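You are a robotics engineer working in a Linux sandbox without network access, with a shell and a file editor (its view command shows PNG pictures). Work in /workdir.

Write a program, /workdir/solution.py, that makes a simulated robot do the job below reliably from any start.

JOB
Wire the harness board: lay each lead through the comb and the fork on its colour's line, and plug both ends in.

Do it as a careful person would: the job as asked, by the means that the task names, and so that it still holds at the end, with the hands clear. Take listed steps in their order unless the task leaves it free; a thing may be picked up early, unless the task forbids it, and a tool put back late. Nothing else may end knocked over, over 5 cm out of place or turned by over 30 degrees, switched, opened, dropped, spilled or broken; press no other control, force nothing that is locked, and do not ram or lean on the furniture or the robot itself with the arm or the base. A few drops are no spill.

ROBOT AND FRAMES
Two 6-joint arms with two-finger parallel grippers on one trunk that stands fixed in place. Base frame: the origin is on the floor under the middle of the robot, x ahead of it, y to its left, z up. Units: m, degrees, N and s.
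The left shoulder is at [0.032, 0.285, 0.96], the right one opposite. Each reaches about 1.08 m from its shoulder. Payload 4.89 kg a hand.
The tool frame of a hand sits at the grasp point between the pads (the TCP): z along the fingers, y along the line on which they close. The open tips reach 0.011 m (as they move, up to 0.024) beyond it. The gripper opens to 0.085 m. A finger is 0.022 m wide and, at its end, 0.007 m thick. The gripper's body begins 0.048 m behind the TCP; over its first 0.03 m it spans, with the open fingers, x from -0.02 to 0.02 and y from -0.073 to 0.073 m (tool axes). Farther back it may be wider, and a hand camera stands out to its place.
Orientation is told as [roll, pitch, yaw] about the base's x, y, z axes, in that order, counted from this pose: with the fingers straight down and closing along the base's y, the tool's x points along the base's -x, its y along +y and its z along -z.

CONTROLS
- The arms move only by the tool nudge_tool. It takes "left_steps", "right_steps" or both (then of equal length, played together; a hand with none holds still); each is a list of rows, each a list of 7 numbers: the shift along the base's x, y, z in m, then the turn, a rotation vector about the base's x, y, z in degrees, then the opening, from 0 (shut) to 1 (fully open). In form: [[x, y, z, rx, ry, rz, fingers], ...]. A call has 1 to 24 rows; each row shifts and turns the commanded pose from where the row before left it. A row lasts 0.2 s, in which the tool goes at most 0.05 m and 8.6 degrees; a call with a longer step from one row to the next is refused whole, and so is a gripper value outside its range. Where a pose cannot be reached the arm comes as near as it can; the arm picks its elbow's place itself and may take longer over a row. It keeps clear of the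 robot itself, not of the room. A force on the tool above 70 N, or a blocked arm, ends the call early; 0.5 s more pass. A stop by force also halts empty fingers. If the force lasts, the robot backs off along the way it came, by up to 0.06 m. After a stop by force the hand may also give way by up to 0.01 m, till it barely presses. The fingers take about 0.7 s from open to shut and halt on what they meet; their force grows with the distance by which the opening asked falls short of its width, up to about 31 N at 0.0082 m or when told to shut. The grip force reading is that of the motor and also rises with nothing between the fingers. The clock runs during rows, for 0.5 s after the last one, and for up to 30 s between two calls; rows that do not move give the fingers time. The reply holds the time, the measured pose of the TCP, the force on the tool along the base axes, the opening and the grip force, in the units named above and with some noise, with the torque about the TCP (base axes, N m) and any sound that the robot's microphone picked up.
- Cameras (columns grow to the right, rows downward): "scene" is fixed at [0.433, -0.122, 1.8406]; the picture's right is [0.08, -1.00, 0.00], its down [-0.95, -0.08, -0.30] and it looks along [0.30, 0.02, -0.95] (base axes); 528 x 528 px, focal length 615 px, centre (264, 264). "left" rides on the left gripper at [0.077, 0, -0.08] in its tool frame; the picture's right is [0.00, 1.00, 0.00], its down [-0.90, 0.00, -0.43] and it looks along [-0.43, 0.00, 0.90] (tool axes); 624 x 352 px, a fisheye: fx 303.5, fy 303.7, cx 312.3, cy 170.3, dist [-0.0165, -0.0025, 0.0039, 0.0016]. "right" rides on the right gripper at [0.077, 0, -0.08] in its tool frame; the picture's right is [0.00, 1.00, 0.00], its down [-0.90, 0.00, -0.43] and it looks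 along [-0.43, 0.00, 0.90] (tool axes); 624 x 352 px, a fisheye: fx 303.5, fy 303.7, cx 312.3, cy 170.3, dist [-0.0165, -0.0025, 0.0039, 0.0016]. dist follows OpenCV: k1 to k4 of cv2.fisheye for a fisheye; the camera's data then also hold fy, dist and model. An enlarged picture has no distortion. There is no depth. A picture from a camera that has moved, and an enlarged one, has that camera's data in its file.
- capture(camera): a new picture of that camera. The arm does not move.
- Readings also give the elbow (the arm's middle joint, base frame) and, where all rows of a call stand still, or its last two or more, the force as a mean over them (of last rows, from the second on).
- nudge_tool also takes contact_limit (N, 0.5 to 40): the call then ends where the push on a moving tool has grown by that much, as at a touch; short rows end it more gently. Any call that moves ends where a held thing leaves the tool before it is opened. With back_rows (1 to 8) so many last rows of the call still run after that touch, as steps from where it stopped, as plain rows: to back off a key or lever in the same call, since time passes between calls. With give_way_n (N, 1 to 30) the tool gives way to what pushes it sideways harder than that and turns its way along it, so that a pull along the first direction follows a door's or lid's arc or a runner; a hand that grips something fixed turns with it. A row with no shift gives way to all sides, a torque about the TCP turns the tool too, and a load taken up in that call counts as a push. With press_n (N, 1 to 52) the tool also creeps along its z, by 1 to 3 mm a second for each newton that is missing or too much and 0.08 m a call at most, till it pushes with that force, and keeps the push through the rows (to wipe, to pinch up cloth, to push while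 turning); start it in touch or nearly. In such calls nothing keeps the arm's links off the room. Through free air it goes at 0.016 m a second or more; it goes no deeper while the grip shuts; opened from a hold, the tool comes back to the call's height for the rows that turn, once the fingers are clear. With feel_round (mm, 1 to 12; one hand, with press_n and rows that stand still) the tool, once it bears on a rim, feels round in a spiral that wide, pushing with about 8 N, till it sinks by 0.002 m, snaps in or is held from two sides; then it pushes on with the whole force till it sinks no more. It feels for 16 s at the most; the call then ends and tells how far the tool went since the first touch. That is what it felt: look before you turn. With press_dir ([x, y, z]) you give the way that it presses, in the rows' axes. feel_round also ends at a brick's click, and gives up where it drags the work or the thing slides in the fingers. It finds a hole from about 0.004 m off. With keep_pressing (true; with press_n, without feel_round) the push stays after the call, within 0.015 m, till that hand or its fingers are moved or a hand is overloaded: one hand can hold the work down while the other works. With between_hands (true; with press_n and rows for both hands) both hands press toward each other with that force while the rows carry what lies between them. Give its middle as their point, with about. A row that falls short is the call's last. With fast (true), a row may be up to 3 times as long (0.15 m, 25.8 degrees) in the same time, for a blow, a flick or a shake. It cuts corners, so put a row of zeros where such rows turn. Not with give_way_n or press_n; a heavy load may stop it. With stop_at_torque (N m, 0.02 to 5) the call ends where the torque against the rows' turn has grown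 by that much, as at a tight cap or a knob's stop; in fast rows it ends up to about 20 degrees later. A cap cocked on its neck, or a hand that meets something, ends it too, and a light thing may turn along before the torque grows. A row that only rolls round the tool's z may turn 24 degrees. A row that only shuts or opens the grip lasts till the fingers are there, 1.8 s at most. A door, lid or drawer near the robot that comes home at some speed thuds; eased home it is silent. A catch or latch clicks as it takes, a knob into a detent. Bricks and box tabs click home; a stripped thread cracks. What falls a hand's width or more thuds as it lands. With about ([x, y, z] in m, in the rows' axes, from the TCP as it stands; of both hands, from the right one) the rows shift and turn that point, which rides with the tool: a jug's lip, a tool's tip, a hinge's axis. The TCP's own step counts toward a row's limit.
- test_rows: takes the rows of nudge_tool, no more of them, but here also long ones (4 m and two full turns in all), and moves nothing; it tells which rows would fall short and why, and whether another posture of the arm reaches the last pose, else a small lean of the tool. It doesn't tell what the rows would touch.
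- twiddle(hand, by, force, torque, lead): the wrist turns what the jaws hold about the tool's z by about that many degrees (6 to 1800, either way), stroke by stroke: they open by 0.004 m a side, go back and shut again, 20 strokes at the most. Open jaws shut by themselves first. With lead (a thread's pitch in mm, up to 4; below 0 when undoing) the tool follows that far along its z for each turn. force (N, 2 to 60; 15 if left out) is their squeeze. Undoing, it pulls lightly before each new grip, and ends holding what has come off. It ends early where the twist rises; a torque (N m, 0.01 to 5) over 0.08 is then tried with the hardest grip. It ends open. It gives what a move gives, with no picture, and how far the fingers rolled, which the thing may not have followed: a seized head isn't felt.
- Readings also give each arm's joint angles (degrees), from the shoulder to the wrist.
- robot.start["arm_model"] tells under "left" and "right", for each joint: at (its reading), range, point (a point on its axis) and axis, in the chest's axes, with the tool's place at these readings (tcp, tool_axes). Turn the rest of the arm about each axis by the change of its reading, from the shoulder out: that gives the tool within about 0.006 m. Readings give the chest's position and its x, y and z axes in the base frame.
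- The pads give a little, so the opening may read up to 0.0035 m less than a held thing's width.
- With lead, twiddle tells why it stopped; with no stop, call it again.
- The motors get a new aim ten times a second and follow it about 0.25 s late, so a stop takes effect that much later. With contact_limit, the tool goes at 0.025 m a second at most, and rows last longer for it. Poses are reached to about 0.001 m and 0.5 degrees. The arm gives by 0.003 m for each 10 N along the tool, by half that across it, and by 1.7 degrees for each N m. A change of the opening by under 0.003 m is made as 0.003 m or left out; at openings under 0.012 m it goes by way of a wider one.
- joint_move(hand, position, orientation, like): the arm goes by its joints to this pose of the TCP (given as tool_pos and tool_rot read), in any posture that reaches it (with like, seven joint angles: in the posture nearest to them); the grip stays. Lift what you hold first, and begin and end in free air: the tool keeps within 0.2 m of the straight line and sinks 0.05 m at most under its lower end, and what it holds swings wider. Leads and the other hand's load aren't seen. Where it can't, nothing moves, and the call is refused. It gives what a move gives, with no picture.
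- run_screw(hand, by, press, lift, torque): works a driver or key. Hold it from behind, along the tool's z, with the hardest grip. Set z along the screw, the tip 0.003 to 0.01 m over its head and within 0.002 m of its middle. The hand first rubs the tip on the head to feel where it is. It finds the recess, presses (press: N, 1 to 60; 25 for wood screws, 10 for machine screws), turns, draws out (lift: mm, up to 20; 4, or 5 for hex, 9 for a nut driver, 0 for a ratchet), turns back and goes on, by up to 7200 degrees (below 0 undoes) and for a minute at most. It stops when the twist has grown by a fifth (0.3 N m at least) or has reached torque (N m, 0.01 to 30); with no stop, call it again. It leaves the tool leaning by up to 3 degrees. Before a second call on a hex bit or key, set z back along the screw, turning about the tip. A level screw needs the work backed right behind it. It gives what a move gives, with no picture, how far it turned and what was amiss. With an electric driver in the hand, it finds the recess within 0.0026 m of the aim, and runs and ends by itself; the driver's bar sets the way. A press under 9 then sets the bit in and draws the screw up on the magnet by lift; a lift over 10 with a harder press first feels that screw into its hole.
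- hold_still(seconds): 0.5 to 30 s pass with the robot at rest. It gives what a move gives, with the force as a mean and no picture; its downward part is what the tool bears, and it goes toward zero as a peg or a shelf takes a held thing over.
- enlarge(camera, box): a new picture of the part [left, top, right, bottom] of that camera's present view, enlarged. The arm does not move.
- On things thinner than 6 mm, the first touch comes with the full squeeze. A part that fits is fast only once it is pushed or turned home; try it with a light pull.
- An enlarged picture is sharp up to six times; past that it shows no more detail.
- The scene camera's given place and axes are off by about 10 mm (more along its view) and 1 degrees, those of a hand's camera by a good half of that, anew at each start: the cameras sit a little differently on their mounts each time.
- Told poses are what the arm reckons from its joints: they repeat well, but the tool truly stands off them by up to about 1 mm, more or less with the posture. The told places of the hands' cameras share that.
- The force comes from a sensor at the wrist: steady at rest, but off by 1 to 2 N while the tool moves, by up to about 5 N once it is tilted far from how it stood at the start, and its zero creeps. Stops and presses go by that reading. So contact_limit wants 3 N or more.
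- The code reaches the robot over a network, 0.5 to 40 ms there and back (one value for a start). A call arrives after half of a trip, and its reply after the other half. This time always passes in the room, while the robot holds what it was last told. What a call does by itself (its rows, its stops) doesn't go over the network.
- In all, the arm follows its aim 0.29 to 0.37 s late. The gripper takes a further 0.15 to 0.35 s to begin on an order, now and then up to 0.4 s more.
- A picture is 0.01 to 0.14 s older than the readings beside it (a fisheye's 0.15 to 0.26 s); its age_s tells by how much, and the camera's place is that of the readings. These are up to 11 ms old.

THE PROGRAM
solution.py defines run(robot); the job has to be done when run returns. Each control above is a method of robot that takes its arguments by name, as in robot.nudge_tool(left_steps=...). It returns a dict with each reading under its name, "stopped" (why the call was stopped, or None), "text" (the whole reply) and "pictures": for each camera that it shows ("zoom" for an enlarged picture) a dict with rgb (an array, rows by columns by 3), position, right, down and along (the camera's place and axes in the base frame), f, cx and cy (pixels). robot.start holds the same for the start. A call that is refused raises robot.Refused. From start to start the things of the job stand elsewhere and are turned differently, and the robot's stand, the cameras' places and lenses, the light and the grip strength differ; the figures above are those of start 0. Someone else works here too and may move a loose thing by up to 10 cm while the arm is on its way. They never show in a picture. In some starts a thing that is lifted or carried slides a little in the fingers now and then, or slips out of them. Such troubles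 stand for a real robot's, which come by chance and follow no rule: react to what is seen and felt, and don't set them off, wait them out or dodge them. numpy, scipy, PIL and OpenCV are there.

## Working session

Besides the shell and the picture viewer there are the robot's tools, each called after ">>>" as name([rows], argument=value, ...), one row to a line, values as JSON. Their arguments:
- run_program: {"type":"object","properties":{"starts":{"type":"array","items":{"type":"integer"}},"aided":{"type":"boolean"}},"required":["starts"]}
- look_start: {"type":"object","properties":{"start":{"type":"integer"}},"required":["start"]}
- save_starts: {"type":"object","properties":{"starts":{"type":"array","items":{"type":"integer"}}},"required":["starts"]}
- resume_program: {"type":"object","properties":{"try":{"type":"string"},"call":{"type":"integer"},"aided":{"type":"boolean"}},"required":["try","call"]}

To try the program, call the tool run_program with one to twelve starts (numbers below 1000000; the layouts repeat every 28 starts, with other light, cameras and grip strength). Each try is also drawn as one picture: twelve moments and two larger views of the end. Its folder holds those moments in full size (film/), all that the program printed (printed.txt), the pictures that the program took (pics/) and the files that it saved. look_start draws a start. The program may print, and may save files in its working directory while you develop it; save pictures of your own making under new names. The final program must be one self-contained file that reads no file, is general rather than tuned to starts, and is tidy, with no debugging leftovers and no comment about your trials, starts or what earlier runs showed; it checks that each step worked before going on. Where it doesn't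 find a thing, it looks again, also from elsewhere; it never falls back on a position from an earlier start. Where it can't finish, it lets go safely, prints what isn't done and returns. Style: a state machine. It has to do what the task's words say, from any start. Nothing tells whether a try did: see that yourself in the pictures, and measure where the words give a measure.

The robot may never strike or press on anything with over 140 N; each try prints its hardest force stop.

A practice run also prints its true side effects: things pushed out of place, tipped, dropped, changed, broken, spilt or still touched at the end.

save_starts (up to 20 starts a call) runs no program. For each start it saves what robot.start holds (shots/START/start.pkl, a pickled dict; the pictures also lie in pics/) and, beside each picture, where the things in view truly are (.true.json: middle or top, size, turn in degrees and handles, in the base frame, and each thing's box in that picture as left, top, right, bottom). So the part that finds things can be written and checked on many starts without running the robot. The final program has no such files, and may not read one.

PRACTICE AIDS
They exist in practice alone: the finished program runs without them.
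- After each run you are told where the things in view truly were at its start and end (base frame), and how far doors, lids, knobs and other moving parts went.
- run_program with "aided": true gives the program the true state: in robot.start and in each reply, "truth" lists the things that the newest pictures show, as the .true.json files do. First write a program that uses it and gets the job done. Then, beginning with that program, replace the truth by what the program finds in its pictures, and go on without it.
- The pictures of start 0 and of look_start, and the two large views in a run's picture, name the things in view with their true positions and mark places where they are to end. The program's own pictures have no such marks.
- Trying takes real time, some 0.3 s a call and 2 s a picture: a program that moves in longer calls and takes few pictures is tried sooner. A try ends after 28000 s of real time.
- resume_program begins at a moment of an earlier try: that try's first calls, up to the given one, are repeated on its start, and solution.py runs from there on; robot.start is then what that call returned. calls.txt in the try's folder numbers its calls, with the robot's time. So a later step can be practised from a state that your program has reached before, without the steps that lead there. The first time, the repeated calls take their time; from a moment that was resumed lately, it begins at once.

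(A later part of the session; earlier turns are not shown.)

```bash
cd /workdir && cat src/f_machine.py
```

```text
# --------------------------------------------------------------------------
# The state machine
# --------------------------------------------------------------------------

PARKED = Pose((0.38, 0.50, 1.05), attitude(60))
SEARCHES = [(PARKED, "scene"), (Pose((0.25, 0.62, 1.05), attitude(60)), "scene"),
            (Pose((0.55, 0.20, 1.20), attitude(0)), "left"), (Pose((0.55, 0.20, 1.20), attitude(0)), "right")]
TILES = [mm(x, y, 0) for x in (200, -100) for y in (400, 0, -400)]
TILE_WIDTH = 0.42
END_OF = {"left": "junction", "right": "holder"}
STANDOFF = 24 * MM
PUSH_FORCE, PULL_FORCE = 28.0, 2.5
PULLS = mm(3, 4.5, 6, 7.5)
CATENARY = 0.55
OVER_PINS, BETWEEN_PINS = 60 * MM, 22 * MM
WATCH_Y, WATCH_Z = 150 * MM, 260 * MM
CURLS = [((30, 40, 40, 30), mm(50, 42, 35, 32)), ((35, 35, 35, 25), mm(60, 50, 48, 42)),
         ((10, 0, 0, 0), mm(60, 50, 48, 42))]
IN_SLOT = SLOT_PITCH / 2 - MM
PULLING_HOOKS, HOLDING_HOOKS, PUSHING_HOOKS = (40,), (40, 30), (30, 20, 12)
DRAW_FORCE, FLANK_FORCE, CORD_GIVE = 36.0, 19.5, 1.2 * MM
MAX_SETBACKS = 12
MAX_RELOCATIONS = 6
MAX_CHART_PULLS, MAX_CHART_MOVES = 10, 15
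BALKS_BEFORE_TUG = 2
MAX_STEPS = 500


def plug_at(boot, way, pitch=0.0):
    """The plug with its boot's end at this place and its nose along a level way, raised by pitch."""
    return Pose(boot, turn((bearing(way) - 90) * EZ) @ turn(pitch * EX)) @ Pose(-BOOT_END)


class Wiring:
    """Each state is a method that returns the next state; Trouble leads to recover."""

    def __init__(self, robot):
        self.rig = Rig(robot)
        self.overview = None
        self.bench = None
        self.line = None
        self.seated = {line: set() for line in LINES}
        self.wired = set()
        self.setbacks = collections.Counter()
        self.loose = {}
        self.held = {}
        self.awkward = set()
        self.relocations = collections.Counter()
        self.balks = []
        self.curls = collections.Counter()
        self.caught = set()
        self.chart_home = None
        self.chart_moves = 0
        self.disturbed = False

    def run(self):
        state = self.find_board
        for _ in range(MAX_STEPS):
            try:
                state = state()
            except (Trouble, self.rig.robot.Refused) as trouble:
                self.note(trouble)
                state = self.recover
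            if state is None:
                break
        else:
            self.recover()
            self.park()
        missing = [line.name for line in LINES if line not in self.wired]
        print("Not wired: " + ", ".join(missing) if missing else "All four leads are wired.")
        if self.chart_off_home():
            print("The wiring chart is not back in its place.")

    def note(self, setback):
        print(f"{self.line.name if self.line else 'board'}: {setback}")
        self.setbacks[self.line] += 1

    def balk(self, hands, why):
        """Notes a vain attempt at these hands' plugs where they lie, and gives the Trouble to raise."""
        self.balks += [(self.line, self.loose[hand].p) for hand in hands if hand in self.loose]
        return Trouble(why)

    # Moves and looks that several states share

    def move(self, paths, gaps=None, **options):
        """A move that has to go through, with no plug lost on the way."""
        stopped = self.rig.move(paths, gaps, **options)
        if any(self.rig.gap(hand) < 10 * MM for hand in self.held):
            raise Trouble("a plug has slipped out of the fingers")
        if self.rig.heard("pop"):
            raise Trouble("a plug has been pulled out")
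        if stopped:
            raise Trouble(stopped)

    def park(self, left=PARKED):
        """Takes the left hand to a pose in the base frame and the right one to its mirror image."""
        right = Pose(left.p * (1, -1, 1), attitude(-yaw_and_lean(left.R)[0]))
        self.rig.move({hand: [self.rig.board.inv() @ pose] for hand, pose in zip(HANDS, (left, right))},
                      {hand: GRASP_GAP for hand in HANDS}, settle=1)

    def overlook(self):
        """Overlapping views of the bench from the scene camera."""
        size = np.array(self.overview.rgb.shape[1::-1])
        half = size.min() / 5
        bench = self.overview.pixels(np.array([(x, y, 0.0) for x, y in itertools.product(*np.linspace(*BENCH_AREA, 20).T)]))
        middles = map(np.array, itertools.product(*np.linspace(half, size - half, 3).T))
        return [self.rig.zoom("scene", middle, half) for middle in middles
                if np.abs(bench - middle).max(axis=1).min() < 0.7 * half]

    def scout(self):
        """Views of the whole bench from the hands' cameras."""
        views = []
        for tile in TILES:
            hand = "left" if tile[1] >= 0 else "right"
            self.move({hand: [self.rig.within_reach(hand, looking_at(tile, TILE_WIDTH, attitude(0)), tile)]}, settle=2)
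            views.append(self.rig.enlarge(hand, tile, TILE_WIDTH))
        self.park()
        return views

    def plug_of(self, hand):
        """Where the plug that is this hand's business is now."""
        if hand in self.held:
            return self.rig.tool(hand) @ self.held[hand]
        return self.loose.get(hand) or self.line.seat(END_OF[hand])

    def room(self, hand, with_chart=True):
        others = [plug for other, plug in self.loose.items() if other != hand]
        return Room(self.rig, hand, self.bench.relief(self.line, others, with_chart))

    def spots(self, hand, room, change=0.0):
        other = OTHER[hand]
        return itertools.islice(room.spots(self.plug_of(hand), self.plug_of(other), self.line.cord_length,
                                           other not in self.loose, change), 60)

    def holding(self, hand, plug):
        """The tool pose that puts the held plug there, leaned if the arm needs it."""
        return self.rig.within_reach(hand, plug @ self.held[hand].inv(), plug(BOOT_END))

    def trailing(self, corners, height):
        """The right hand's pose from which the cord hangs in a flat catenary.

        The cord runs from a plug's boot over the corners, and passes the last one at this height.
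        """
        legs = np.diff(level(np.array(corners)), axis=0)
        distance, way = np.linalg.norm(legs, axis=1).sum(), unit(legs[-1])
        first = (height - corners[0][2]) / distance - distance / CATENARY / 2
        last = math.asinh(self.line.cord_length / CATENARY + math.sinh(first))
        boot = (level(corners[-1]) + (CATENARY * (last - first) - distance) * way
                + (corners[0][2] + CATENARY * (math.cosh(last) - math.cosh(first))) * EZ)
        return self.holding("right", plug_at(boot, way, min(25.0, math.degrees(math.atan(math.sinh(last))))))

    def descend(self, tools, touch=3.5):
        """Lowers the fingers the last bit, stopping at a touch."""
        stopped = self.rig.move({hand: [tool] for hand, tool in tools.items()}, step=3 * MM, contact_limit=touch)
        if any(length(self.rig.tool(hand).p - tool.p) > 6 * MM for hand, tool in tools.items()):
            raise self.balk([hand for hand in tools if hand in (stopped or "")], "something is in the fingers' way")

    def shut(self, plugs, width):
        """Shuts each hand on its plug."""
        self.rig.grip(plugs, 0.0)
        gripped = [hand for hand in plugs if abs(self.rig.gap(hand) - width) < 2.5 * MM]
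        for hand in gripped:
            self.held[hand] = self.rig.tool(hand).inv() @ plugs[hand]
            self.loose.pop(hand, None)
        if len(gripped) < len(plugs):
            raise self.balk(set(plugs) - set(gripped), "the fingers have missed a plug")

    def let_go(self, hand, gap):
        """Opens the fingers and lifts them clear."""
        self.rig.grip([hand], gap)
        self.held.pop(hand, None)
        self.lift_clear(hand)

    def lift_clear(self, hand):
        clear = backed(self.rig.tool(hand), 25 * MM)
        self.rig.go(hand, clear, self.rig.within_reach(hand, clear.shifted(max(0.0, HOVER - clear.p[2]) * EZ)))

    def put_down(self, hand, room, way):
        """Sets the plug down and opens as wide as there is room, since its cord may turn it."""
        self.move({hand: way[:-1]}, step=25 * MM)
        self.rig.go(hand, way[-1].shifted(-1.5 * MM * EZ), step=3 * MM, contact_limit=3.5)
        plug, width = self.plug_of(hand), round(self.rig.gap(hand), 3)
        self.let_go(hand, next((gap for gap in width + mm(24, 18, 12) if room.allows(way[-1], gap)), width + 8 * MM))
        self.loose[hand] = flat_plug(plug.p, bearing(plug.R[:, 1]))

    def reach_down(self, hand, tool, gap):
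        self.move({hand: [backed(tool, APPROACH).shifted(40 * MM * EZ), backed(tool, APPROACH)]}, {hand: gap})
        self.descend({hand: backed(tool, -2 * MM)})

    def nip(self, hand, room, spots):
        """Moves a loose plug to the first of the spots to which there is a way."""
        self.relocations[self.line, hand] += 1
        if self.relocations[self.line, hand] % MAX_RELOCATIONS == 0:
            raise self.balk([hand], "a plug does not stay where it is put")
        plug = self.loose[hand]
        holds = room.holds(plug)[:24]
        plans = ((tool, width, room.way_to(spot, tool, plug, width)) for spot in spots for tool, width in holds)
        tool, width, way = next((plan for plan in plans if plan[2]), (None, None, None))
        if way is None:
            raise self.balk([hand] * BALKS_BEFORE_TUG, "a plug lies where it cannot be taken")
        self.reach_down(hand, tool, width + 6 * MM)
        self.shut({hand: plug}, width)
        self.put_down(hand, room, way)

    def straddle(self, hand, tool, side):
        """Brings the open fingers astride the chart's edge, by a way round the front of its overhanging panel."""
        ready, here = backed(ajar(tool, side), 70 * MM), self.rig.tool(hand)
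        far = backed(ready, 50 * MM).shifted(40 * MM * EZ)
        clear = Pose((min(here.p[0], far.p[0]), here.p[1], max(here.p[2], far.p[2])), here.R)
        self.move({hand: [self.rig.within_reach(hand, clear), far, ready]}, {hand: FULL_GAP})
        self.descend({hand: ajar(tool, side)}, 8)

    def withdraw(self, hand, side):
        """Takes the fingers off the chart's edge."""
        loose = backed(ajar(self.rig.tool(hand), side), 12 * MM)
        clear = backed(loose, 60 * MM)
        self.move({hand: [loose, clear, clear.shifted(40 * MM * EZ)]}, step=20 * MM)

    def chart_way(self, hand, goal, hooks):
        """Tool poses that slide the chart's edge on this hand's side toward a goal, as far as there is reach."""
        room, chart = self.room(hand, with_chart=False), self.bench.chart
        step = (chart.inv() @ goal).six()
        ways = (room.chart_holds([chart @ Pose.of(share * step) for share in np.linspace(0, far, 5)], hand, hooks)
                for far in (1.0, 0.75, 0.5, 0.3))
        return next(filter(None, ways), None)

    def chart_off_home(self):
        """Whether the chart has been moved by the robot and stands well off its place."""
        if not self.chart_moves or self.bench.chart is None:
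            return False
        off = self.chart_home.inv() @ self.bench.chart
        return length(off(CHART_MIDDLE) - CHART_MIDDLE) > 25 * MM or length(turn_vector(off.R)) > 12

    def chart_push(self):
        """A hand and its way to push the chart back toward its place, or None."""
        offsets = {}
        for hand in HANDS:
            back, left, _ = (self.chart_home.inv() @ self.bench.chart)(SIDE[hand] * CHART_HALF * EY)
            offsets[hand] = max(-back, SIDE[hand] * left - CHART_HALF)
        pushes = ((hand, self.chart_way(hand, self.chart_home, PUSHING_HOOKS))
                  for hand in sorted(HANDS, key=offsets.get, reverse=True) if offsets[hand] > 15 * MM)
        return next((push for push in pushes if push[1]), None)

    def look_at_hold(self, hand):
        """Measures how the plug sits in the fingers; gives the view that showed it."""
        tool = self.rig.tool(hand)
        plug = tool @ self.held[hand]
        view = self.rig.enlarge(hand, plug(10 * MM * EY), 75 * MM)
        starts = [plug @ Pose(mm(0, ahead, -lower), turn(pitch * EX))
                  for pitch in (0, 20, -20) for ahead, lower in ((0, 0), (5, 0), (-5, 0), (0, 4))]
        plug, share = best_plug_fit(view, self.line.channel, starts, spread(mm(0.7, 4, 4), (10, 0.4, 0.4)), tool)
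        if share < 0.55:
            raise Trouble("the plug does not sit properly in the fingers")
        self.held[hand] = tool.inv() @ plug
        if self.held[hand].p[2] > FINGERTIP + 4 * MM:
            raise Trouble("the plug has slid to the fingertips")
        return view

    def plug_in(self, hand):
        """Pushes the plug in from the standoff till it snaps home and bears a light pull; another plug in hand goes along."""
        seat = self.line.seat(END_OF[hand])
        inward = seat.R[:, 1]
        followers = {other: self.rig.tool(other).shifted(STANDOFF * inward) for other in self.held if other != hand}

        def at(depth):
            return {name: [pose.shifted(depth * inward)] for name, pose in {hand: home, **followers}.items()}

        for _ in range(4):
            view = self.look_at_hold(hand)
            seen = view.camera.inv() @ self.rig.tool(hand)
            align_view(view, mm(2.4, 1.5, 0.8, 0.5), spread(1.5 * MM, 0.1))
            home = seat @ (view.camera @ seen @ self.held[hand]).inv() @ self.rig.tool(hand)
            if not clears_board(home(hand_points(2 * BODY_HALF[0]))):
                raise Trouble("the plug has slid too far in the fingers")
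            if length(at(-STANDOFF)[hand][0].p - self.rig.tool(hand).p) < 5 * MM:
                self.move(at(-13 * MM), settle=2)
                idle = self.rig.force(hand) @ inward
                self.rig.move(at(14 * MM), step=2 * MM, loaded=True, contact_limit=PUSH_FORCE)
                depth = (self.rig.tool(hand).p - home.p) @ inward
                for pull in PULLS if self.rig.heard("snap") else ():
                    self.move(at(depth - pull), settle=3, loaded=True)
                    if self.rig.force(hand) @ inward - idle > PULL_FORCE:
                        self.move(at(depth - 1.2 * MM))
                        self.seated[self.line].add(END_OF[hand])
                        return self.let_go(hand, 27 * MM)
            self.move(at(-STANDOFF), step=10 * MM, settle=2)
        raise Trouble(f"the plug does not go home in the {END_OF[hand]}")

    @staticmethod
    def watching(x, y=WATCH_Y):
        """The left hand's pose whose camera looks down the board from over this place."""
        R = attitude(90, -45 * EX)
        return Pose(np.array([x, y, WATCH_Z]) - R @ CAMERA_MOUNT.p, R)

    def lay(self, corners):
        """Sights the cord over the last corner, a slot, and lowers it in; tells whether it went in.

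        The cord is stiff and wavy, so the hand's aim is corrected by what the other hand's camera sees.
        """
        *before, gate = corners
        ways = unit(np.diff(level(np.array(corners)), axis=0))
< truncated lines 304-396 >
...MAX_SETBACKS]
        bench = Bench(views, self.seated)
        if not all(bench.plugs[line] or "holder" in self.seated[line] for line in todo):
            bench = Bench(self.scout() + views, self.seated)
        self.bench, self.chart_home = bench, self.chart_home or bench.chart
        self.caught = {line for line in todo if bench.snag(line) and (line in self.caught or not self.chart_moves)}
        if self.chart_off_home() and self.chart_moves < MAX_CHART_MOVES and not self.caught:
            push = self.chart_push()
            if push:
                return functools.partial(self.slide_chart, *push)
        if not todo:
            return self.inspect
        found = [line for line in todo if bench.plugs[line] or "holder" in self.seated[line]]
        if not found:
            self.setbacks.update(todo)
            raise Trouble("no loose lead is to be seen")
        self.line = line = min(found, key=lambda line: (
            not self.seated[line],
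            bench.burden(line) + 0.2 * self.setbacks[line] + (line in self.caught) * (-0.9 if self.chart_moves else 0.9),
            max((plug.p[0] for plug in bench.plugs[line]), default=0.0)))
        self.loose = dict(zip([hand for hand in HANDS if END_OF[hand] not in self.seated[line]], bench.plugs[line]))
        if "holder" in self.seated[line]:
            return functools.partial(self.unplug, "right")
        for hand, plug in self.loose.items():
            if sum(its is line and length(place - plug.p) < 25 * MM for its, place in self.balks) >= BALKS_BEFORE_TUG:
                return functools.partial(self.tug, hand)
        return self.look

    def look(self):
        """Hovers over the lead's loose plugs and measures them closely."""
        snag = self.line in self.caught and self.bench.snag(self.line)
        hands = [snag] if snag in self.loose else list(self.loose)
        crowded = len(hands) == 2 and self.loose["left"].p[1] - self.loose["right"].p[1] < HANDS_APART
        if crowded:
            hands = ["left" if self.loose["left"].p[1] + self.loose["right"].p[1] > 0 else "right"]
        rooms = {hand: self.room(hand) for hand in hands}
        unseen = list(hands)
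        for swing in (0, 40, -40):
            self.move({hand: [rooms[hand].lookout(self.loose[hand], swing)] for hand in unseen},
                      {hand: GRASP_GAP for hand in unseen}, settle=2)
            for hand in list(unseen):
                guess = self.loose[hand]
                view = self.rig.enlarge(hand, guess.p, 0.09)
                if length(guess.p - self.line.seat(END_OF[hand]).p) < 35 * MM and sticks_in(view, self.line, END_OF[hand]):
                    return functools.partial(self.unplug, hand)
                plug = locate_plug(view, self.line.channel, guess)
                if plug is not None and length(plug.p - guess.p) < 15 * MM:
                    unseen.remove(hand)
                elif self.disturbed:
                    return self.survey
                self.loose[hand] = plug or guess
            if not unseen:
                if snag in self.loose:
                    return self.unsnag
                self.awkward = {hand for hand in hands if crowded or rooms[hand].grasp(self.loose[hand]) is None}
                return self.relocate if self.awkward else self.grasp
        raise self.balk(unseen, "a plug is not where it was")

    def unsnag(self):
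        """Takes the next step toward freeing a cord that is caught in the slit along the chart's foot.

        It is drawn out at the slit's nearer end while the other hand holds the chart there.  Where that
        hand cannot reach, the plug is first brought forward and the chart's corner swung after it.
        """
        hand, chart = self.bench.snag(self.line), self.bench.chart
        plug, room, far_room = self.loose[hand], self.room(hand), self.room(OTHER[hand], with_chart=False)
        stops = far_room.chart_holds([chart], hand, HOLDING_HOOKS)
        if stops:
            return functools.partial(self.draw_out, hand, stops[0])
        if plug.p[0] > BOARD_HALF[0] + 100 * MM:
            spots = [flat_plug((BOARD_HALF[0] + gap, plug.p[1], TABLE_Z + BODY_HALF[2]), 90 * SIDE[hand])
                     for gap in mm(40, 55, 70)]
            self.chart_moves += 1
            self.nip(hand, room, spots)
            return self.survey
        goals = (swung(chart, hand).shifted(-SIDE[hand] * inward * EY) for inward in mm(*range(10, 160, 10)))
        goal = next((goal for goal in goals if far_room.chart_holds([goal], hand, HOLDING_HOOKS, 20 * MM)), None)
        way = goal and self.chart_way(hand, goal, PULLING_HOOKS)
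        if way is None or self.chart_moves >= MAX_CHART_PULLS:
            raise Trouble("the chart does not come within reach")
        return functools.partial(self.slide_chart, hand, way)

    def draw_out(self, hand, stop):
        """Pulls the plug away along the chart's foot until its cord has come easily for a good stretch.

        A grip on the flanks bears less; it is given up once the plug is far enough out to be taken lengthwise.
        """
        plug, room, fence = self.loose[hand], self.room(hand), KDTree(stop(hand_points(FULL_GAP)))
        holds = sorted(room.holds(plug), reverse=True, key=lambda hold: (
            min(fence.query(hold[0](hand_points(hold[1])))[0].min(), 25 * MM), hold[1]))
        plans = ((tool, width, room.way_out(tool, plug, width, fence)) for tool, width in holds)
        tool, width, way = next((plan for plan in plans if plan[2]), (None, None, None))
        if way is None:
            raise self.balk([hand] * BALKS_BEFORE_TUG, "a plug lies where it cannot be taken")
        self.reach_down(hand, tool, width + 6 * MM)
        self.shut({hand: plug}, width)
        self.chart_moves += 1
        self.straddle(OTHER[hand], stop, hand)
        self.move({hand: way[:1]}, settle=2)
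        idle, easy = self.rig.force(hand), 0.0
        for pose in way[1:]:
            stopped = self.rig.go(hand, pose, step=3 * MM, settle=2, loaded=True)
            pull = length(self.rig.force(hand) - idle)
            easy = easy + DRAW_STROKE if pull < 3.5 else 0.0
            regrip = width < 2 * BODY_HALF[1] and abs(pose.p[1] - tool.p[1]) > 70 * MM
            if stopped or pull > (FLANK_FORCE if regrip else DRAW_FORCE) or easy > 55 * MM:
                break
        eased = self.rig.tool(hand).shifted(-SIDE[hand] * pull * CORD_GIVE * EY)
        down = Pose((max(tool.p[0], eased.p[0]), eased.p[1], tool.p[2]), eased.R)
        self.rig.go(hand, eased, down.shifted(8 * MM * EZ), step=5 * MM)
        self.rig.go(hand, down, step=3 * MM, contact_limit=3.5)
        self.let_go(hand, width + 8 * MM)
        self.withdraw(OTHER[hand], hand)
        if easy < 55 * MM:
            raise Trouble("the cord has not come out of the chart's foot")
        return self.survey

    def slide_chart(self, hand, way):
        """Slides the chart along the table by its edge on this hand's side."""
        self.chart_moves += 1
        self.straddle(hand, way[0], hand)
        self.rig.go(hand, *way, step=5 * MM, contact_limit=10)
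        self.withdraw(hand, hand)
        return self.survey

    def relocate(self):
        """Moves a plug that cannot be grasped as it lies to a spot where it can."""
        hand = max(self.awkward, key=lambda hand: self.loose[hand].p[0])
        room = self.room(hand)
        self.nip(hand, room, self.spots(hand, room, self.relocations[self.line, hand] % MAX_RELOCATIONS * 20 * MM))
        self.disturbed = True
        return self.look

    def tug(self, hand):
        """Brings a plug that the fingers cannot get at out into the open by its cord."""
        self.balks.clear()
        plug, cord = self.loose[hand], self.bench.cords[self.line]
        if length(cord[0] - plug.p) > length(cord[-1] - plug.p):
            cord = cord[::-1]
        room = Room(self.rig, hand, self.bench.relief(self.line, list(self.loose.values())))
        spots = list(self.spots(hand, room))
        plans = ((tool, room.way_by_cord(spot, tool, plug)) for tool in room.cord_holds(cord) for spot in spots)
        tool, way = next((plan for plan in plans if plan[1]), (None, None))
        if way is None:
            raise Trouble("a cord lies where it cannot be taken")
        self.reach_down(hand, backed(tool, 2 * MM), CORD_GAP)
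        self.rig.grip([hand], 0.0)
        self.rig.go(hand, *way, step=5 * MM, contact_limit=5)
        self.let_go(hand, CORD_GAP)
        return self.survey

    def grasp(self):
        tools = {hand: self.room(hand).grasp(plug) for hand, plug in self.loose.items()}
        self.move({hand: [backed(tool, 55 * MM), backed(tool, APPROACH)] for hand, tool in tools.items()}, settle=1)
        self.descend(tools)
        self.shut(dict(self.loose), 2 * BODY_HALF[0])
        self.move({hand: [self.rig.tool(hand).shifted(45 * MM * EZ)] for hand in tools}, contact_limit=10, settle=1)
        return self.carry if "left" in tools else self.lay_comb

    def carry(self):
        """Lifts the lead clear by both plugs and brings it before the junction, hanging over its comb slot."""
        line = self.line
        for hand in HANDS:
            self.look_at_hold(hand)
        left, right = (self.plug_of(hand)(BOOT_END) for hand in HANDS)
        ready = line.seat("junction").shifted(-STANDOFF * EY)
        along, way = unit(level(right - left)), unit(level(line.comb - ready(BOOT_END)))
        span = line.cord_length - 12 * MM
        middle = np.array([((left[0] + right[0]) / 2 + ready.p[0]) / 2, (left[1] + right[1]) / 2, 0.13])
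        self.move({hand: [self.holding(hand, plug_at(middle - SIDE[hand] * along * span / 2, -SIDE[hand] * along))]
                   for hand in HANDS}, contact_limit=10)
        above = ready.shifted(0.11 * EZ)
        self.move({"left": [self.holding("left", plug) for plug in (above, ready)],
                   "right": [self.holding("right", plug_at(above(BOOT_END) + span * unit(way + 0.25 * EZ), way, 20)),
                             self.trailing([ready(BOOT_END), line.comb - STANDOFF * EY], OVER_PINS + 10 * MM)]}, step=30 * MM, settle=2)
        return self.plug_junction

    def plug_junction(self):
        self.plug_in("left")
        return self.lay_comb if self.held else self.survey

    def lay_comb(self):
        self.look_at_hold("right")
        tool = self.rig.tool("right")
        if tool.p[2] < 0.1:
            self.move({"right": [tool.shifted(25 * MM * EZ + 5 * MM * EY)]}, contact_limit=10)
        if not self.lay([self.line.seat("junction")(BOOT_END), self.line.comb]):
            return self.lay_again("the cord does not drop into the comb")
        return self.lay_fork

    def lay_fork(self):
        if not self.lay([self.line.seat("junction")(BOOT_END), self.line.comb, self.line.fork]):
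            return self.lay_again("the cord does not drop into the fork")
        return self.lay_slack

    def lay_slack(self):
        """Brings the plug before its holder, turned aside on the way so that the spare cord curls up behind it.

        Pushed straight back, the cord would slide through the fork and arch out of the comb.
        The plug's nose is kept raised, which bends the cord down onto the board.
        """
        line = self.line
        pitches, heights = CURLS[self.curls[line] % len(CURLS)]
        self.curls[line] += 1
        free = line.cord_length - length(line.comb - line.seat("junction")(BOOT_END)) - length(line.fork - line.comb)
        way, side = unit(line.fork - line.comb), np.sign(line.bow)
        askew = turn(-45 * side * EZ) @ -EY
        ready = line.seat("holder").shifted(STANDOFF * EY)
        boots = [line.fork + (free - 24 * MM) * way, line.fork + 0.8 * free * turn(line.bow * EZ) @ -EY,
                 level(ready(BOOT_END)) + mm(15 * side, -8, 0), level(ready(BOOT_END))]
        plugs = map(plug_at, boots + np.outer(heights, EZ), (way, askew, askew, -EY), pitches)
        self.move({"right": [self.holding("right", plug) for plug in plugs] + [ready @ self.held["right"].inv()]},
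                  step=20 * MM, settle=2)
        if self.strays([line]):
            return self.lay_again("the cord has come out of a slot")
        return self.plug_holder

    def plug_holder(self):
        self.plug_in("right")
        self.wired.add(self.line)
        return self.survey

    def unplug(self, hand):
        """Pulls a plug out of its socket, to be plugged in anew."""
        seat = self.line.seat(END_OF[hand])
        tool, inward = grasps(seat)[0], seat.R[:, 1]
        self.move({hand: [backed(tool, HOVER), backed(tool, APPROACH)]}, {hand: GRASP_GAP}, settle=1)
        self.descend({hand: tool})
        self.shut({hand: seat}, 2 * BODY_HALF[0])
        self.rig.go(hand, tool.shifted(-STANDOFF * inward), step=2 * MM, contact_limit=40)
        if (tool.p - self.rig.tool(hand).p) @ inward < STANDOFF / 2:
            self.let_go(hand, 27 * MM)
            raise Trouble(f"the plug does not come out of the {END_OF[hand]}")
        self.seated[self.line].discard(END_OF[hand])
        if hand == "left":
            return self.plug_junction
        return self.lay_comb if self.seated[self.line] else self.recover

    def inspect(self):
        """Checks that every cord still lies in its slots; one that seems not to is looked at once more."""
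        doubtful = self.strays(self.wired) if self.wired else set()
        strays = [line for line in LINES if line in doubtful and self.strays([line])]
        for line in strays:
            self.line = line
            self.note("the cord has come out of a slot")
            self.wired.remove(line)
        self.park()
        return self.survey if strays else None

    def recover(self):
        """Puts down whatever is held and lifts the hands clear."""
        for hand in HANDS:
            if hand in self.held and self.rig.gap(hand) < 1.5 * MM:
                self.loose[hand] = self.plug_of(hand)
                del self.held[hand]
        for hand in HANDS:
            try:
                if hand in self.held:
                    room, tool, plug = self.room(hand), self.rig.tool(hand), self.plug_of(hand)
                    ways = (room.way_to(spot, tool, plug, self.rig.gap(hand)) for spot in self.spots(hand, room))
                    way = next(filter(None, ways), None)
                    if way:
                        self.put_down(hand, room, way)
                        continue
            except Trouble as trouble:
                print(f"while putting a plug down: {trouble}")
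            if hand in self.held or self.rig.tool(hand).p[2] < HOVER:
                self.rig.go(hand, backed(self.rig.tool(hand), 12 * MM))
                self.let_go(hand, max(self.rig.gap(hand), GRASP_GAP))
        if self.setbacks[None] >= MAX_SETBACKS:
            self.park()
            return None
        return self.survey if self.bench else self.find_board


def run(robot):
    Wiring(robot).run()
```

```bash
cd /workdir && sed -n 300,400p src/f_machine.py
```

```text
        The cord is stiff and wavy, so the hand's aim is corrected by what the other hand's camera sees.
        """
        *before, gate = corners
        ways = unit(np.diff(level(np.array(corners)), axis=0))
        camera = self.watching(*(gate - min(0.115, WATCH_Y - gate[1]) * ways[-1])[:2])
        aim, wanted = gate.copy(), 6 * MM * (ways[-1] - ways[0])[0]

        def offset(*heights):
            self.move({"left": [camera] * len(heights),
                       "right": [self.trailing([*before, aim], height) for height in heights]}, step=25 * MM, settle=2)
            view = self.rig.enlarge("left", gate + heights[-1] * EZ, 0.11)
            return cord_offset(view, self.line.channel, gate, heights[-1])

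        for _ in range(10):
            seen = offset(OVER_PINS)
            if seen is None:
                break
            aim -= np.clip(1.2 * (seen - wanted), -18 * MM, 18 * MM) * EX
            if abs(seen - wanted) < 4 * MM:
                seen = offset(OVER_PINS, BETWEEN_PINS)
                if seen is None or abs(seen) < IN_SLOT:
                    return seen is not None
                self.move({"right": [self.trailing([*before, aim], OVER_PINS)]}, step=25 * MM)
                wanted -= math.copysign(5 * MM, seen)
                aim -= math.copysign(6 * MM, seen) * EX
        return False

    def lay_again(self, why):
        self.note(why)
        if self.setbacks[self.line] % 3 == 0:
            return self.recover
        return self.lay_comb

    def strays(self, lines):
        """Those of the lines whose cord is not seen to lie in both of its slots.

        It takes two views to tell; more are taken while a pin or another cord may be in the way.
        """
        doubtful = [(line, gate) for line in lines for gate in (line.comb, line.fork)]
        middle = np.mean([gate for _, gate in doubtful], axis=0)
        views = []
        for x in middle[0] + mm(45, -45, 0, 90, -90):
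            self.move({"left": [self.watching(x)]}, settle=2)
            views.append(self.rig.enlarge("left", middle, 0.2))
            doubtful = [(line, gate) for line, gate in doubtful
                        if not any(lies_in(view, views[-1], line.channel, gate) for view in views[:-1])]
            if not doubtful:
                break
        return {line for line, _ in doubtful}

    # States

    def find_board(self):
        """Finds the board roughly, with whichever camera shows all of it."""
        self.line = None
        for place, camera in SEARCHES:
            self.park(place)
            picture = self.rig.robot.capture(camera=camera)["pictures"][camera]
            distance = (picture["position"][2] - np.mean(BENCH_HEIGHTS)) / -picture["along"][2]
            for board in board_guesses(picture, distance):
                view = View(picture, board.inv() @ told_camera(picture))
                if acquire(view, distance) > 130:
                    self.rig.board, self.overview = board, view if camera == "scene" else None
                    return self.calibrate
        raise Trouble("the board is not to be seen")

    def calibrate(self):
        """Looks at the board from several sides to learn its exact pose and the cameras' errors."""
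        rig, shots = self.rig, []
        targets = {"left": mm(0, 215, 10), "right": mm(0, -225, 10)}
        for yaw, lean, distance in ((90, (0, 0), 0.32), (90, (-28, 0), 0.27), (10, (0, -25), 0.25), (-50, (0, -5), 0.26)):
            self.move({hand: [rig.within_reach(hand, looking_at(targets[hand], distance, attitude(
                yaw * SIDE[hand], (lean[0] * SIDE[hand], lean[1], 0))), targets[hand])] for hand in HANDS},
                {hand: FULL_GAP for hand in HANDS}, settle=2)
            for hand in HANDS:
                view = rig.enlarge(hand, targets[hand], 0.3)
                if acquire(view, distance) > 60:
                    mount = rig.told(hand) @ CAMERA_MOUNT
                    shots.append((hand, mount, view.camera @ told_camera(view.picture).inv() @ mount))
            if shots:
                rig.board, mount_errors, _ = solve_mounts(rig.board, shots)
                rig.mount_error.update(mount_errors)
        if any(sum(shot[0] == hand for shot in shots) < 2 for hand in HANDS):
            raise Trouble("the hands' cameras do not make out the board")
        if self.overview:
            rig.scene_error = rig.board @ self.overview.camera @ told_camera(self.overview.picture).inv()
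        return self.survey

    def survey(self):
        """Maps the bench and chooses the next lead: one that is begun, else the topmost and nearest."""
        self.line, self.loose, self.disturbed = None, {}, False
        self.park()
        views = self.overlook() if self.overview else self.scout()
        for line, ends in self.seated.items():
            ends -= {end for end in ends if not shows_seated(views, line, end)}
        self.wired = {line for line in self.wired if len(self.seated[line]) == 2}
        todo = [line for line in LINES if line not in self.wired and self.setbacks[line] < MAX_SETBACKS]
        bench = Bench(views, self.seated)
        if not all(bench.plugs[line] or "holder" in self.seated[line] for line in todo):
            bench = Bench(self.scout() + views, self.seated)
        self.bench, self.chart_home = bench, self.chart_home or bench.chart
```

```bash
cd /workdir && cat src/d_bench.py src/e_handling.py
```

```text
# --------------------------------------------------------------------------
# What lies on the bench, and where a hand has room
# --------------------------------------------------------------------------

PLUG_CORNERS = np.vstack([BODY_CORNERS, NOSE_CORNERS, BOOT_CORNERS])
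PLUG_FOOTPRINT = np.array(list(itertools.product(mm(*range(-11, 12, 2)), mm(*range(-24, 25, 2)), [0.0])))
CORD_RUN = np.outer(mm(*range(-60, -24, 4)), EY)


def clears_board(points):
    return points[:, 2].min() > 0 and not any(np.all((points > low) & (points < high), axis=1).any() for low, high in BLOCKS)


def find_chart(plan, eye):
    """The cells of the plan that the chart covers (a large white area behind the board), and the chart's pose.

    Its foot is the near side of that area that runs across the line of sight from the eye.
    Chart frame: origin in the middle of its foot, x toward its back, z up.
    """
    beside = plan.seen & np.any(np.abs(plan.points[..., :2]) > BOARD_HALF + 8 * MM, axis=-1)
    grey = plan.rgb.min(axis=-1)
    on_board = plan.seen & (ground_z(plan.points) == 0)
    near = beside & np.all(np.abs(plan.points[..., :2]) < BOARD_HALF + 70 * MM, axis=-1)
    white = beside & (plan.points[..., 0] > 0) & (grey > (np.median(grey[on_board]) + np.median(grey[near])) / 2)
    labels, _ = ndimage.label(morph(morph(white, cv2.MORPH_CLOSE, 4), cv2.MORPH_OPEN, 4))
    areas = np.bincount(labels.ravel(), minlength=2)[1:]
    covered = np.zeros(grey.shape, np.uint8)
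    if areas.max() < 4000:
        return covered > 0, None
    hull = cv2.convexHull(np.argwhere(labels == areas.argmax() + 1)[:, ::-1].astype(np.int32))
    cv2.fillConvexPoly(covered, hull, 1)
    corners = [plan.points[row, column] for column, row in cv2.approxPolyDP(hull, 6, True)[:, 0]]
    middle = np.mean(corners, axis=0)
    sides = [sorted(side, key=lambda end: end[1]) for side in zip(corners, corners[1:] + corners[:1])]
    upright = turn(bearing(middle - eye) / 2 * EZ)
    right, left = max((side for side in sides if np.cross(side[1] - side[0], middle - side[0])[2] < 0),
                      key=lambda side: np.abs((side[1] - side[0]) @ upright) @ (EY - EX))
    return covered > 0, Pose(level(right + left) / 2 + TABLE_Z * EZ, turn((bearing(left - right) - 90) * EZ))


class Bench:
    """The loose plugs and cords, and the height of everything, from a set of views."""

    def __init__(self, views, seated):
        self.plan = plan = Plan(views, *BENCH_AREA, BODY_HALF[2])
        self.covered, self.chart = find_chart(plan, views[-1].camera.p)
        plan.masks &= ~self.covered
        plan.seen &= ~self.covered
        self.begun = [line for line in LINES if seated[line]]
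        self.seated = [line.seat(end) for line in LINES for end in seated[line]]
        self.cords = {}
        self.plugs = {line: self._loose_plugs(line, seated[line]) for line in LINES}

    def _loose_plugs(self, line, seated):
        """The plugs of this lead that are in no socket, from left to right; none unless all are seen."""
        found = [(score, plug) for score, plug in self.plan.plugs(line.channel)
                 if all(length(level(plug.p - seat.p)) > 15 * MM for seat in self.seated)][:4]
        found += [(math.inf, line.seat(end)) for end in seated]
        pairs = [(a, b) for a, b in itertools.combinations(found, 2)
                 if length(a[1](BOOT_END) - b[1](BOOT_END)) < line.cord_length + 25 * MM]
        if seated:
            pairs = [(a, b) for a, b in pairs if a[0] < math.inf == b[0]][:1] if len(seated) == 1 else []
        best, plugs = -math.inf, []
        for (score_a, a), (score_b, b) in pairs[:3]:
            cord = self.plan.trace(line.channel, a(1.15 * BOOT_END), b(1.15 * BOOT_END))
            merit = score_a + score_b + 8 * self.plan.at(self.plan.masks[line.channel], cord[None]).mean()
            if merit > best:
                best, plugs, self.cords[line] = merit, [a] if seated else [a, b], cord
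        return sorted(plugs, key=lambda plug: -plug.p[1])

    def burden(self, line):
        """How much of the other loose leads lies on this one's cord, or on the board where it is to go."""
        cord, burden = self.cords.get(line), 0.0
        for other, its_cord in self.cords.items():
            if other is line or cord is None:
                continue
            burden += 0.6 * np.any(np.all(np.abs(its_cord[:, :2]) < BOARD_HALF - 6 * MM, axis=1))
            covered = self.plan.at(self.plan.masks[other.channel], cord[None])[0] > 0.5
            runs, count = ndimage.label(ndimage.binary_dilation(covered, iterations=5))
            for run in range(1, count + 1):
                middle = cord[runs == run].mean(axis=0)
                if min(length(level(plug.p - middle)) for plug in self.plugs[other]) < 28 * MM:
                    burden += 0.3
                elif np.linalg.norm(level(its_cord - middle), axis=1).min() < 8 * MM:
                    burden += 1.0
        return burden

    def snag(self, line):
        """The side on which this lead comes out from behind the chart, if its cord is caught in the chart's foot."""
        if self.chart is None or line not in self.cords:
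            return None
        cord = self.cords[line]
        depth, place, _ = self.chart.inv()(cord).T
        unseen = self.plan.at(self.plan.masks[line.channel], cord[None])[0] < 0.5
        caught = place[unseen & (depth > -6 * MM) & (np.abs(place) < CHART_HALF)]
        return None if len(caught) < 5 else "left" if caught.mean() > 0 else "right"

    def relief(self, line, others, with_chart=True):
        """The heights round a plug of this lead; others are that lead's further plugs."""
        plugs = [plug for other in LINES if other is not line for plug in self.plugs[other]]
        return Relief(self, line, others + self.seated + plugs, self.covered & with_chart)


class Relief:
    """A height map of the bench, a little widened, for one plug to be handled in."""

    def __init__(self, bench, line, plugs, chart_cells):
        self.plan = plan = bench.plan
        self.ground = ground_z(plan.points).astype(np.float32)
        height = self.ground.copy()
        for other in LINES:
            if other is line:
                continue
            if other in bench.begun:
                cord, top = morph(plan.masks[other.channel], cv2.MORPH_DILATE, 3), PORT_Z + CORD_RADIUS
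            else:
                printed = np.zeros(height.shape, np.uint8)
                cv2.polylines(printed, [np.round(plan.cells(other.printed)).astype(np.int32)], False, 1, 11)
                cord, top = plan.masks[other.channel] & (printed == 0), self.ground + 2 * CORD_RADIUS
            height = np.where(cord, np.maximum(height, top), height).astype(np.float32)
        solids = [box_corners(*block) for block in BLOCKS]
        solids += [pin + box_corners(mm(-2.5, -2.5, 0), (PIN_RADIUS, PIN_RADIUS, PIN_HEIGHT)) for pin in PINS]
        solids += [plug(part) for plug in plugs for part in (BODY_CORNERS * 1.15, NOSE_CORNERS, BOOT_CORNERS, CORD_STUB)]
        for corners in sorted(solids, key=lambda corners: corners[:, 2].max()):
            cv2.fillConvexPoly(height, cv2.convexHull(np.round(plan.cells(corners)).astype(np.int32)),
                               float(corners[:, 2].max()))
        depth = cv2.distanceTransform(chart_cells.astype(np.uint8), cv2.DIST_L2, 3) * plan.cell
        self.height = cv2.dilate(np.maximum(height, TABLE_Z + 4 * depth), disc(1))

    def _under(self, image, points):
        column, row = np.round(self.plan.cells(points)).astype(int).T
        return image[np.clip(row, 0, image.shape[0] - 1), np.clip(column, 0, image.shape[1] - 1)]

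    def clearance(self, points):
        """How far the lowest of these points is above what lies under it."""
        return float((points[:, 2] - self._under(self.height, points)).min())

    def bare(self, plug):
        """Whether the plug would rest on plain ground that has been seen, with no step up behind it for its cord."""
        points = plug(PLUG_FOOTPRINT)
        return bool(np.all(ground_z(plug(CORD_RUN)) <= ground_z(plug.p))
                    and np.all(self._under(self.height, points) < ground_z(plug.p) + 0.1 * MM)
                    and np.all(self._under(self.ground, points) > ground_z(plug.p) - 0.1 * MM)
                    and np.all(self._under(self.plan.seen, points)))


# --------------------------------------------------------------------------
# Ways to take a plug, a cord or the chart, and to put them down
# --------------------------------------------------------------------------

GRIP_AXES = np.array([[0.0, -1.0, 0.0], [-1.0, 0.0, 0.0], [0.0, 0.0, -1.0]])
GRASP_GAP = 25 * MM
CORD_GAP = 18 * MM
OPEN_FINGERTIP, WIDE_FINGERTIP = 22.8 * MM, 11 * MM
MAX_LEAN = 56.0
APPROACH = 16 * MM
HOVER = 85 * MM
HANDS_APART = 0.26
NEAREST_X = -140 * MM
DRAW_STROKE = 10 * MM


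def grasps(plug):
    """Tool poses that take a plug by its flanks so that it can be plugged in, if it lies on a wide face."""
    if abs(plug.R[2, 0]) > math.sin(math.radians(16)):
        return []
    flat = flat_plug(plug.p, bearing(plug.R[:, 1]))
    pitch = math.degrees(math.asin(plug.R[2, 1]))
    return [flat @ Pose(R=turn(tilt * EX)) @ Pose(mm(-ahead, aside, depth), GRIP_AXES).inv()
            for tilt in ([0.0] if abs(pitch) < 6 else [pitch, pitch / 2])
            for depth in (17.8, 21.0) for ahead in (4, 6.5, 2) for aside in (0, 1.5, -1.5)]


def pinches(plug):
    """(tool pose, width held) of the ways to pick a plug up however it lies.

    Lengthwise, the fingertips rest on the nose and the boot and nip the body's ends;
    that needs no room beside the plug and lets the hand lean far.
    """
    across = min((0, 2), key=lambda axis: abs(plug.R[2, axis]))
    ends = np.vstack([NOSE_CORNERS, BOOT_CORNERS]) @ plug.R.T
    ways = []
    for lean, aside, axis, sign in itertools.product(range(-49, 50, 7), mm(0, 4, -4, 7, -7), (1, across), (1, -1)):
        y = sign * plug.R[:, axis]
        z = turn(lean * y) @ unit(y * y[2] - EZ)
        R = np.column_stack([np.cross(y, z), y, z])
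        short = (ends @ -z).max() if axis == 1 else 0.0
        cost = abs(lean) + abs(aside) / MM + abs(yaw_and_lean(R)[0]) / 30
        ways.append((cost, Pose(plug.p - (short + OPEN_FINGERTIP) * z + aside * R[:, 0], R), 2 * BODY_HALF[axis]))
    return [way[1:] for way in sorted(ways, key=lambda way: way[0])]


def releases(spot):
    """Poses on the ground from which a plug comes to lie flat on the spot."""
    for roll in (0, 180, 22, -22, 158, -158):
        plug = spot @ Pose(R=turn(roll * EY))
        yield plug.shifted((ground_z(spot.p) - plug(BODY_CORNERS)[:, 2].min()) * EZ)


def backed(tool, distance):
    return tool @ Pose(-distance * EZ)


def astride(side, hook, height, lean):
    """A tool pose (chart frame) with the open fingers astride one edge of the panel and the outer pad on it.

    The hand is turned inward by the hook angle, which brings that pad behind the panel.
    """
    edge = np.array([height * math.tan(math.radians(CHART_LEAN)), SIDE[side] * CHART_HALF, height])
    R = turn(-SIDE[side] * hook * EZ) @ attitude(0, -lean * EY)
    return Pose(edge - R @ (0.0, SIDE[side] * FULL_GAP / 2, WIDE_FINGERTIP - (12 + hook / 3) * MM), R)


def ajar(tool, side):
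    """A pose astride the chart's edge, with the pad a little off it."""
    return tool @ Pose(SIDE[side] * 12 * MM * EY)


def swung(chart, side):
    """Where the chart comes to stand when its corner on this side is drawn up to the board."""
    pivot = chart(-0.41 * SIDE[side] * CHART_HALF * EY)
    for angle in range(30):
        turned = Pose(pivot, turn(SIDE[side] * angle * EZ)) @ chart.shifted(-pivot)
        if turned(SIDE[side] * CHART_HALF * EY)[0] < BOARD_HALF[0] + 19 * MM:
            break
    return turned


class Room:
    """What one hand can do with one plug among the things on the bench."""

    def __init__(self, rig, hand, relief):
        self.rig, self.hand, self.relief = rig, hand, relief

    def allows(self, tool, gap, spare_reach=5 * MM, spare_height=0.3 * MM):
        yaw, lean = yaw_and_lean(tool.R)
        return (abs(yaw) <= MAX_YAW and length(lean) <= MAX_LEAN
                and min(self.rig.slack(self.hand, pose) for pose in (tool, backed(tool, 0.05))) > spare_reach
                and self.rig.forearm_height(self.hand, tool) > PIN_HEIGHT
                and self.relief.clearance(tool(hand_points(gap))) > spare_height)

    def lookout(self, plug, swing):
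        """A pose over the plug from which the camera sees it, from its cord's side unless swung round."""
        yaw = np.clip(bearing(plug.R[:, 1]), -MAX_YAW, MAX_YAW)
        yaw += swing if abs(yaw + swing) <= MAX_YAW else -2 * swing
        for height in HOVER + mm(0, 30, 60, 100, 150):
            tool = self.rig.within_reach(self.hand, Pose(plug.p + height * EZ, attitude(yaw)), plug.p)
            if self.relief.clearance(tool(hand_points(GRASP_GAP))) > 12 * MM:
                return tool
        raise Trouble("there is no room to look at a plug")

    def grasp(self, plug):
        return next((tool for tool in grasps(plug) if self.allows(tool, GRASP_GAP)), None)

    def holds(self, plug):
        """The ways to pick the plug up that have room, else those that only graze something."""
        ways = pinches(plug)
        for spare in mm(0.3, -2):
            free = [(tool, width) for tool, width in ways if self.allows(tool, width + 6 * MM, spare_height=spare)]
            if free:
                break
        return free

    def cord_holds(self, cord):
        """Tool poses that take a cord where it lies, from near its first point on."""
        for index in range(16, len(cord) - 16, 4):
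            heading = bearing(cord[index + 6] - cord[index - 6])
            for yaw in sorted((heading, heading - math.copysign(180, heading)), key=abs):
                tool = Pose(level(cord[index]) + (ground_z(cord[index]) + FINGERTIP) * EZ, attitude(yaw))
                if all(self.allows(tool, gap) for gap in (CORD_GAP, CORD_GAP / 2, 0.0)):
                    yield tool

    def chart_holds(self, charts, side, hooks, spare_reach=2 * MM):
        """The tool poses astride the chart's edge at each of its places, or None."""
        for hook, lean, height in itertools.product(hooks, (35, 45, 50), mm(50, 65, 80)):
            tools = [chart @ astride(side, hook, height, lean) for chart in charts]
            if all(self.allows(ajar(tool, side).shifted(-8 * MM * EZ), FULL_GAP, spare_reach) for tool in tools):
                return tools
        return None

    def spots(self, plug, partner, cord_length, tethered, change):
        """Places where the plug would lie ready to be grasped, at least a change away, the handiest first.

        The partner is the lead's other plug; unless it is tethered, the cord may drag it.
        """
        usual = 90 * SIDE[self.hand]
        present = bearing(plug.R[:, 1])
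        x, y = np.meshgrid(np.arange(NEAREST_X, 0.26, 6 * MM), np.arange(-0.46, 0.46, 12 * MM))
        points = np.column_stack([x.ravel(), y.ravel(), np.zeros(x.size)])
        points[:, 2] = ground_z(points) + BODY_HALF[2]
        ranked = []
        for heading in (present, usual, 0):
            boots = points + flat_plug(np.zeros(3), heading)(BOOT_END)
            slack = cord_length - np.linalg.norm(boots - partner(BOOT_END), axis=1)
            away = np.linalg.norm(points - plug.p, axis=1) + 0.4 * MM * abs(heading - present)
            cost = (away + 1.5 * np.maximum(0, 12 * MM - slack) + 25 * MM * (points[:, 2] > 0)
                    + 0.3 * MM * abs(heading - usual))
            fair = slack > 50 * MM if tethered else (points[:, 1] - partner.p[1]) * SIDE[self.hand] > HANDS_APART + 0.02
            fair &= away >= change
            ranked += [(price, point, heading) for price, point in zip(cost[fair], points[fair])]
        for _, point, heading in sorted(ranked, key=lambda entry: entry[0]):
            spot = flat_plug(point, heading)
            gaps = GRASP_GAP + (mm(8, 24) if point[2] > 0 else mm(8))
            if self.relief.bare(spot) and all(self.allows(grasps(spot)[0], gap, 15 * MM) for gap in gaps):
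                yield spot

    def way_to(self, spot, tool, plug, width):
        """Poses that carry the plug, held by this tool pose, over to the spot and down; or None."""
        held = tool.inv() @ plug
        points = np.vstack([hand_points(width), held(PLUG_CORNERS)])
        for release in releases(spot):
            down = release @ held.inv()
            if not self.allows(down, width + 8 * MM):
                continue
            for lift in mm(20, 40, 60, 80, 110):
                a, b = (backed(pose, APPROACH).shifted((lift - APPROACH) * EZ) for pose in (tool, down))
                over = [between(a, b, share) for share in np.linspace(0, 1, 4 + int(length(b.p - a.p) / 0.01))]
                if all(self.relief.clearance(pose(points)) > 8 * MM and self.rig.slack(self.hand, pose) > 0
                       for pose in over):
                    return [backed(tool, APPROACH), a, b, backed(down, APPROACH), down]
        return None

    def way_by_cord(self, spot, tool, plug):
        """Poses that draw the plug back by its cord, dangle it over to the spot and lower it; or None."""
        down = tool.shifted(spot.p - plug.p)
        down.p[2] = ground_z(down.p) + FINGERTIP + 8 * MM
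        if length(spot.p - plug.p) < 40 * MM or not self.allows(down, CORD_GAP):
            return None
        back = tool.shifted(25 * MM * (unit(level(tool.p - plug.p)) + EZ))
        return [back] + [self.rig.within_reach(self.hand, pose.shifted(0.1 * EZ)) for pose in (back, down)] + [down]

    def way_out(self, tool, plug, width, fence):
        """Poses, a stroke apart, that draw the held plug outward as near to the board as there is room; or None.

        The fence holds the points of the other hand.  A plug held by its flanks is cocked on the
        way, which keeps it from being drawn out of the fingers.
        """
        side = SIDE[self.hand]
        cock = math.copysign(40, yaw_and_lean(tool.R)[0]) * (width < 2 * BODY_HALF[1])
        travels = np.arange(0.0, BENCH_AREA[1][1] - 100 * MM - abs(tool.p[1]), DRAW_STROKE)
        for x in BOARD_HALF[0] + mm(10, 18, 26, 34, 45):
            way = [tool.shifted((share * (x - plug.p[0]), side * travel, (8 + 14 * share) * MM)) @ Pose(R=turn(cock * share * EZ))
                   for travel, share in zip(travels, np.minimum(1.0, travels / 0.05))]
            if all(self.allows(pose, width) and fence.query(pose(hand_points(width)))[0].min() > 10 * MM for pose in way):
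                return way
        return None
```

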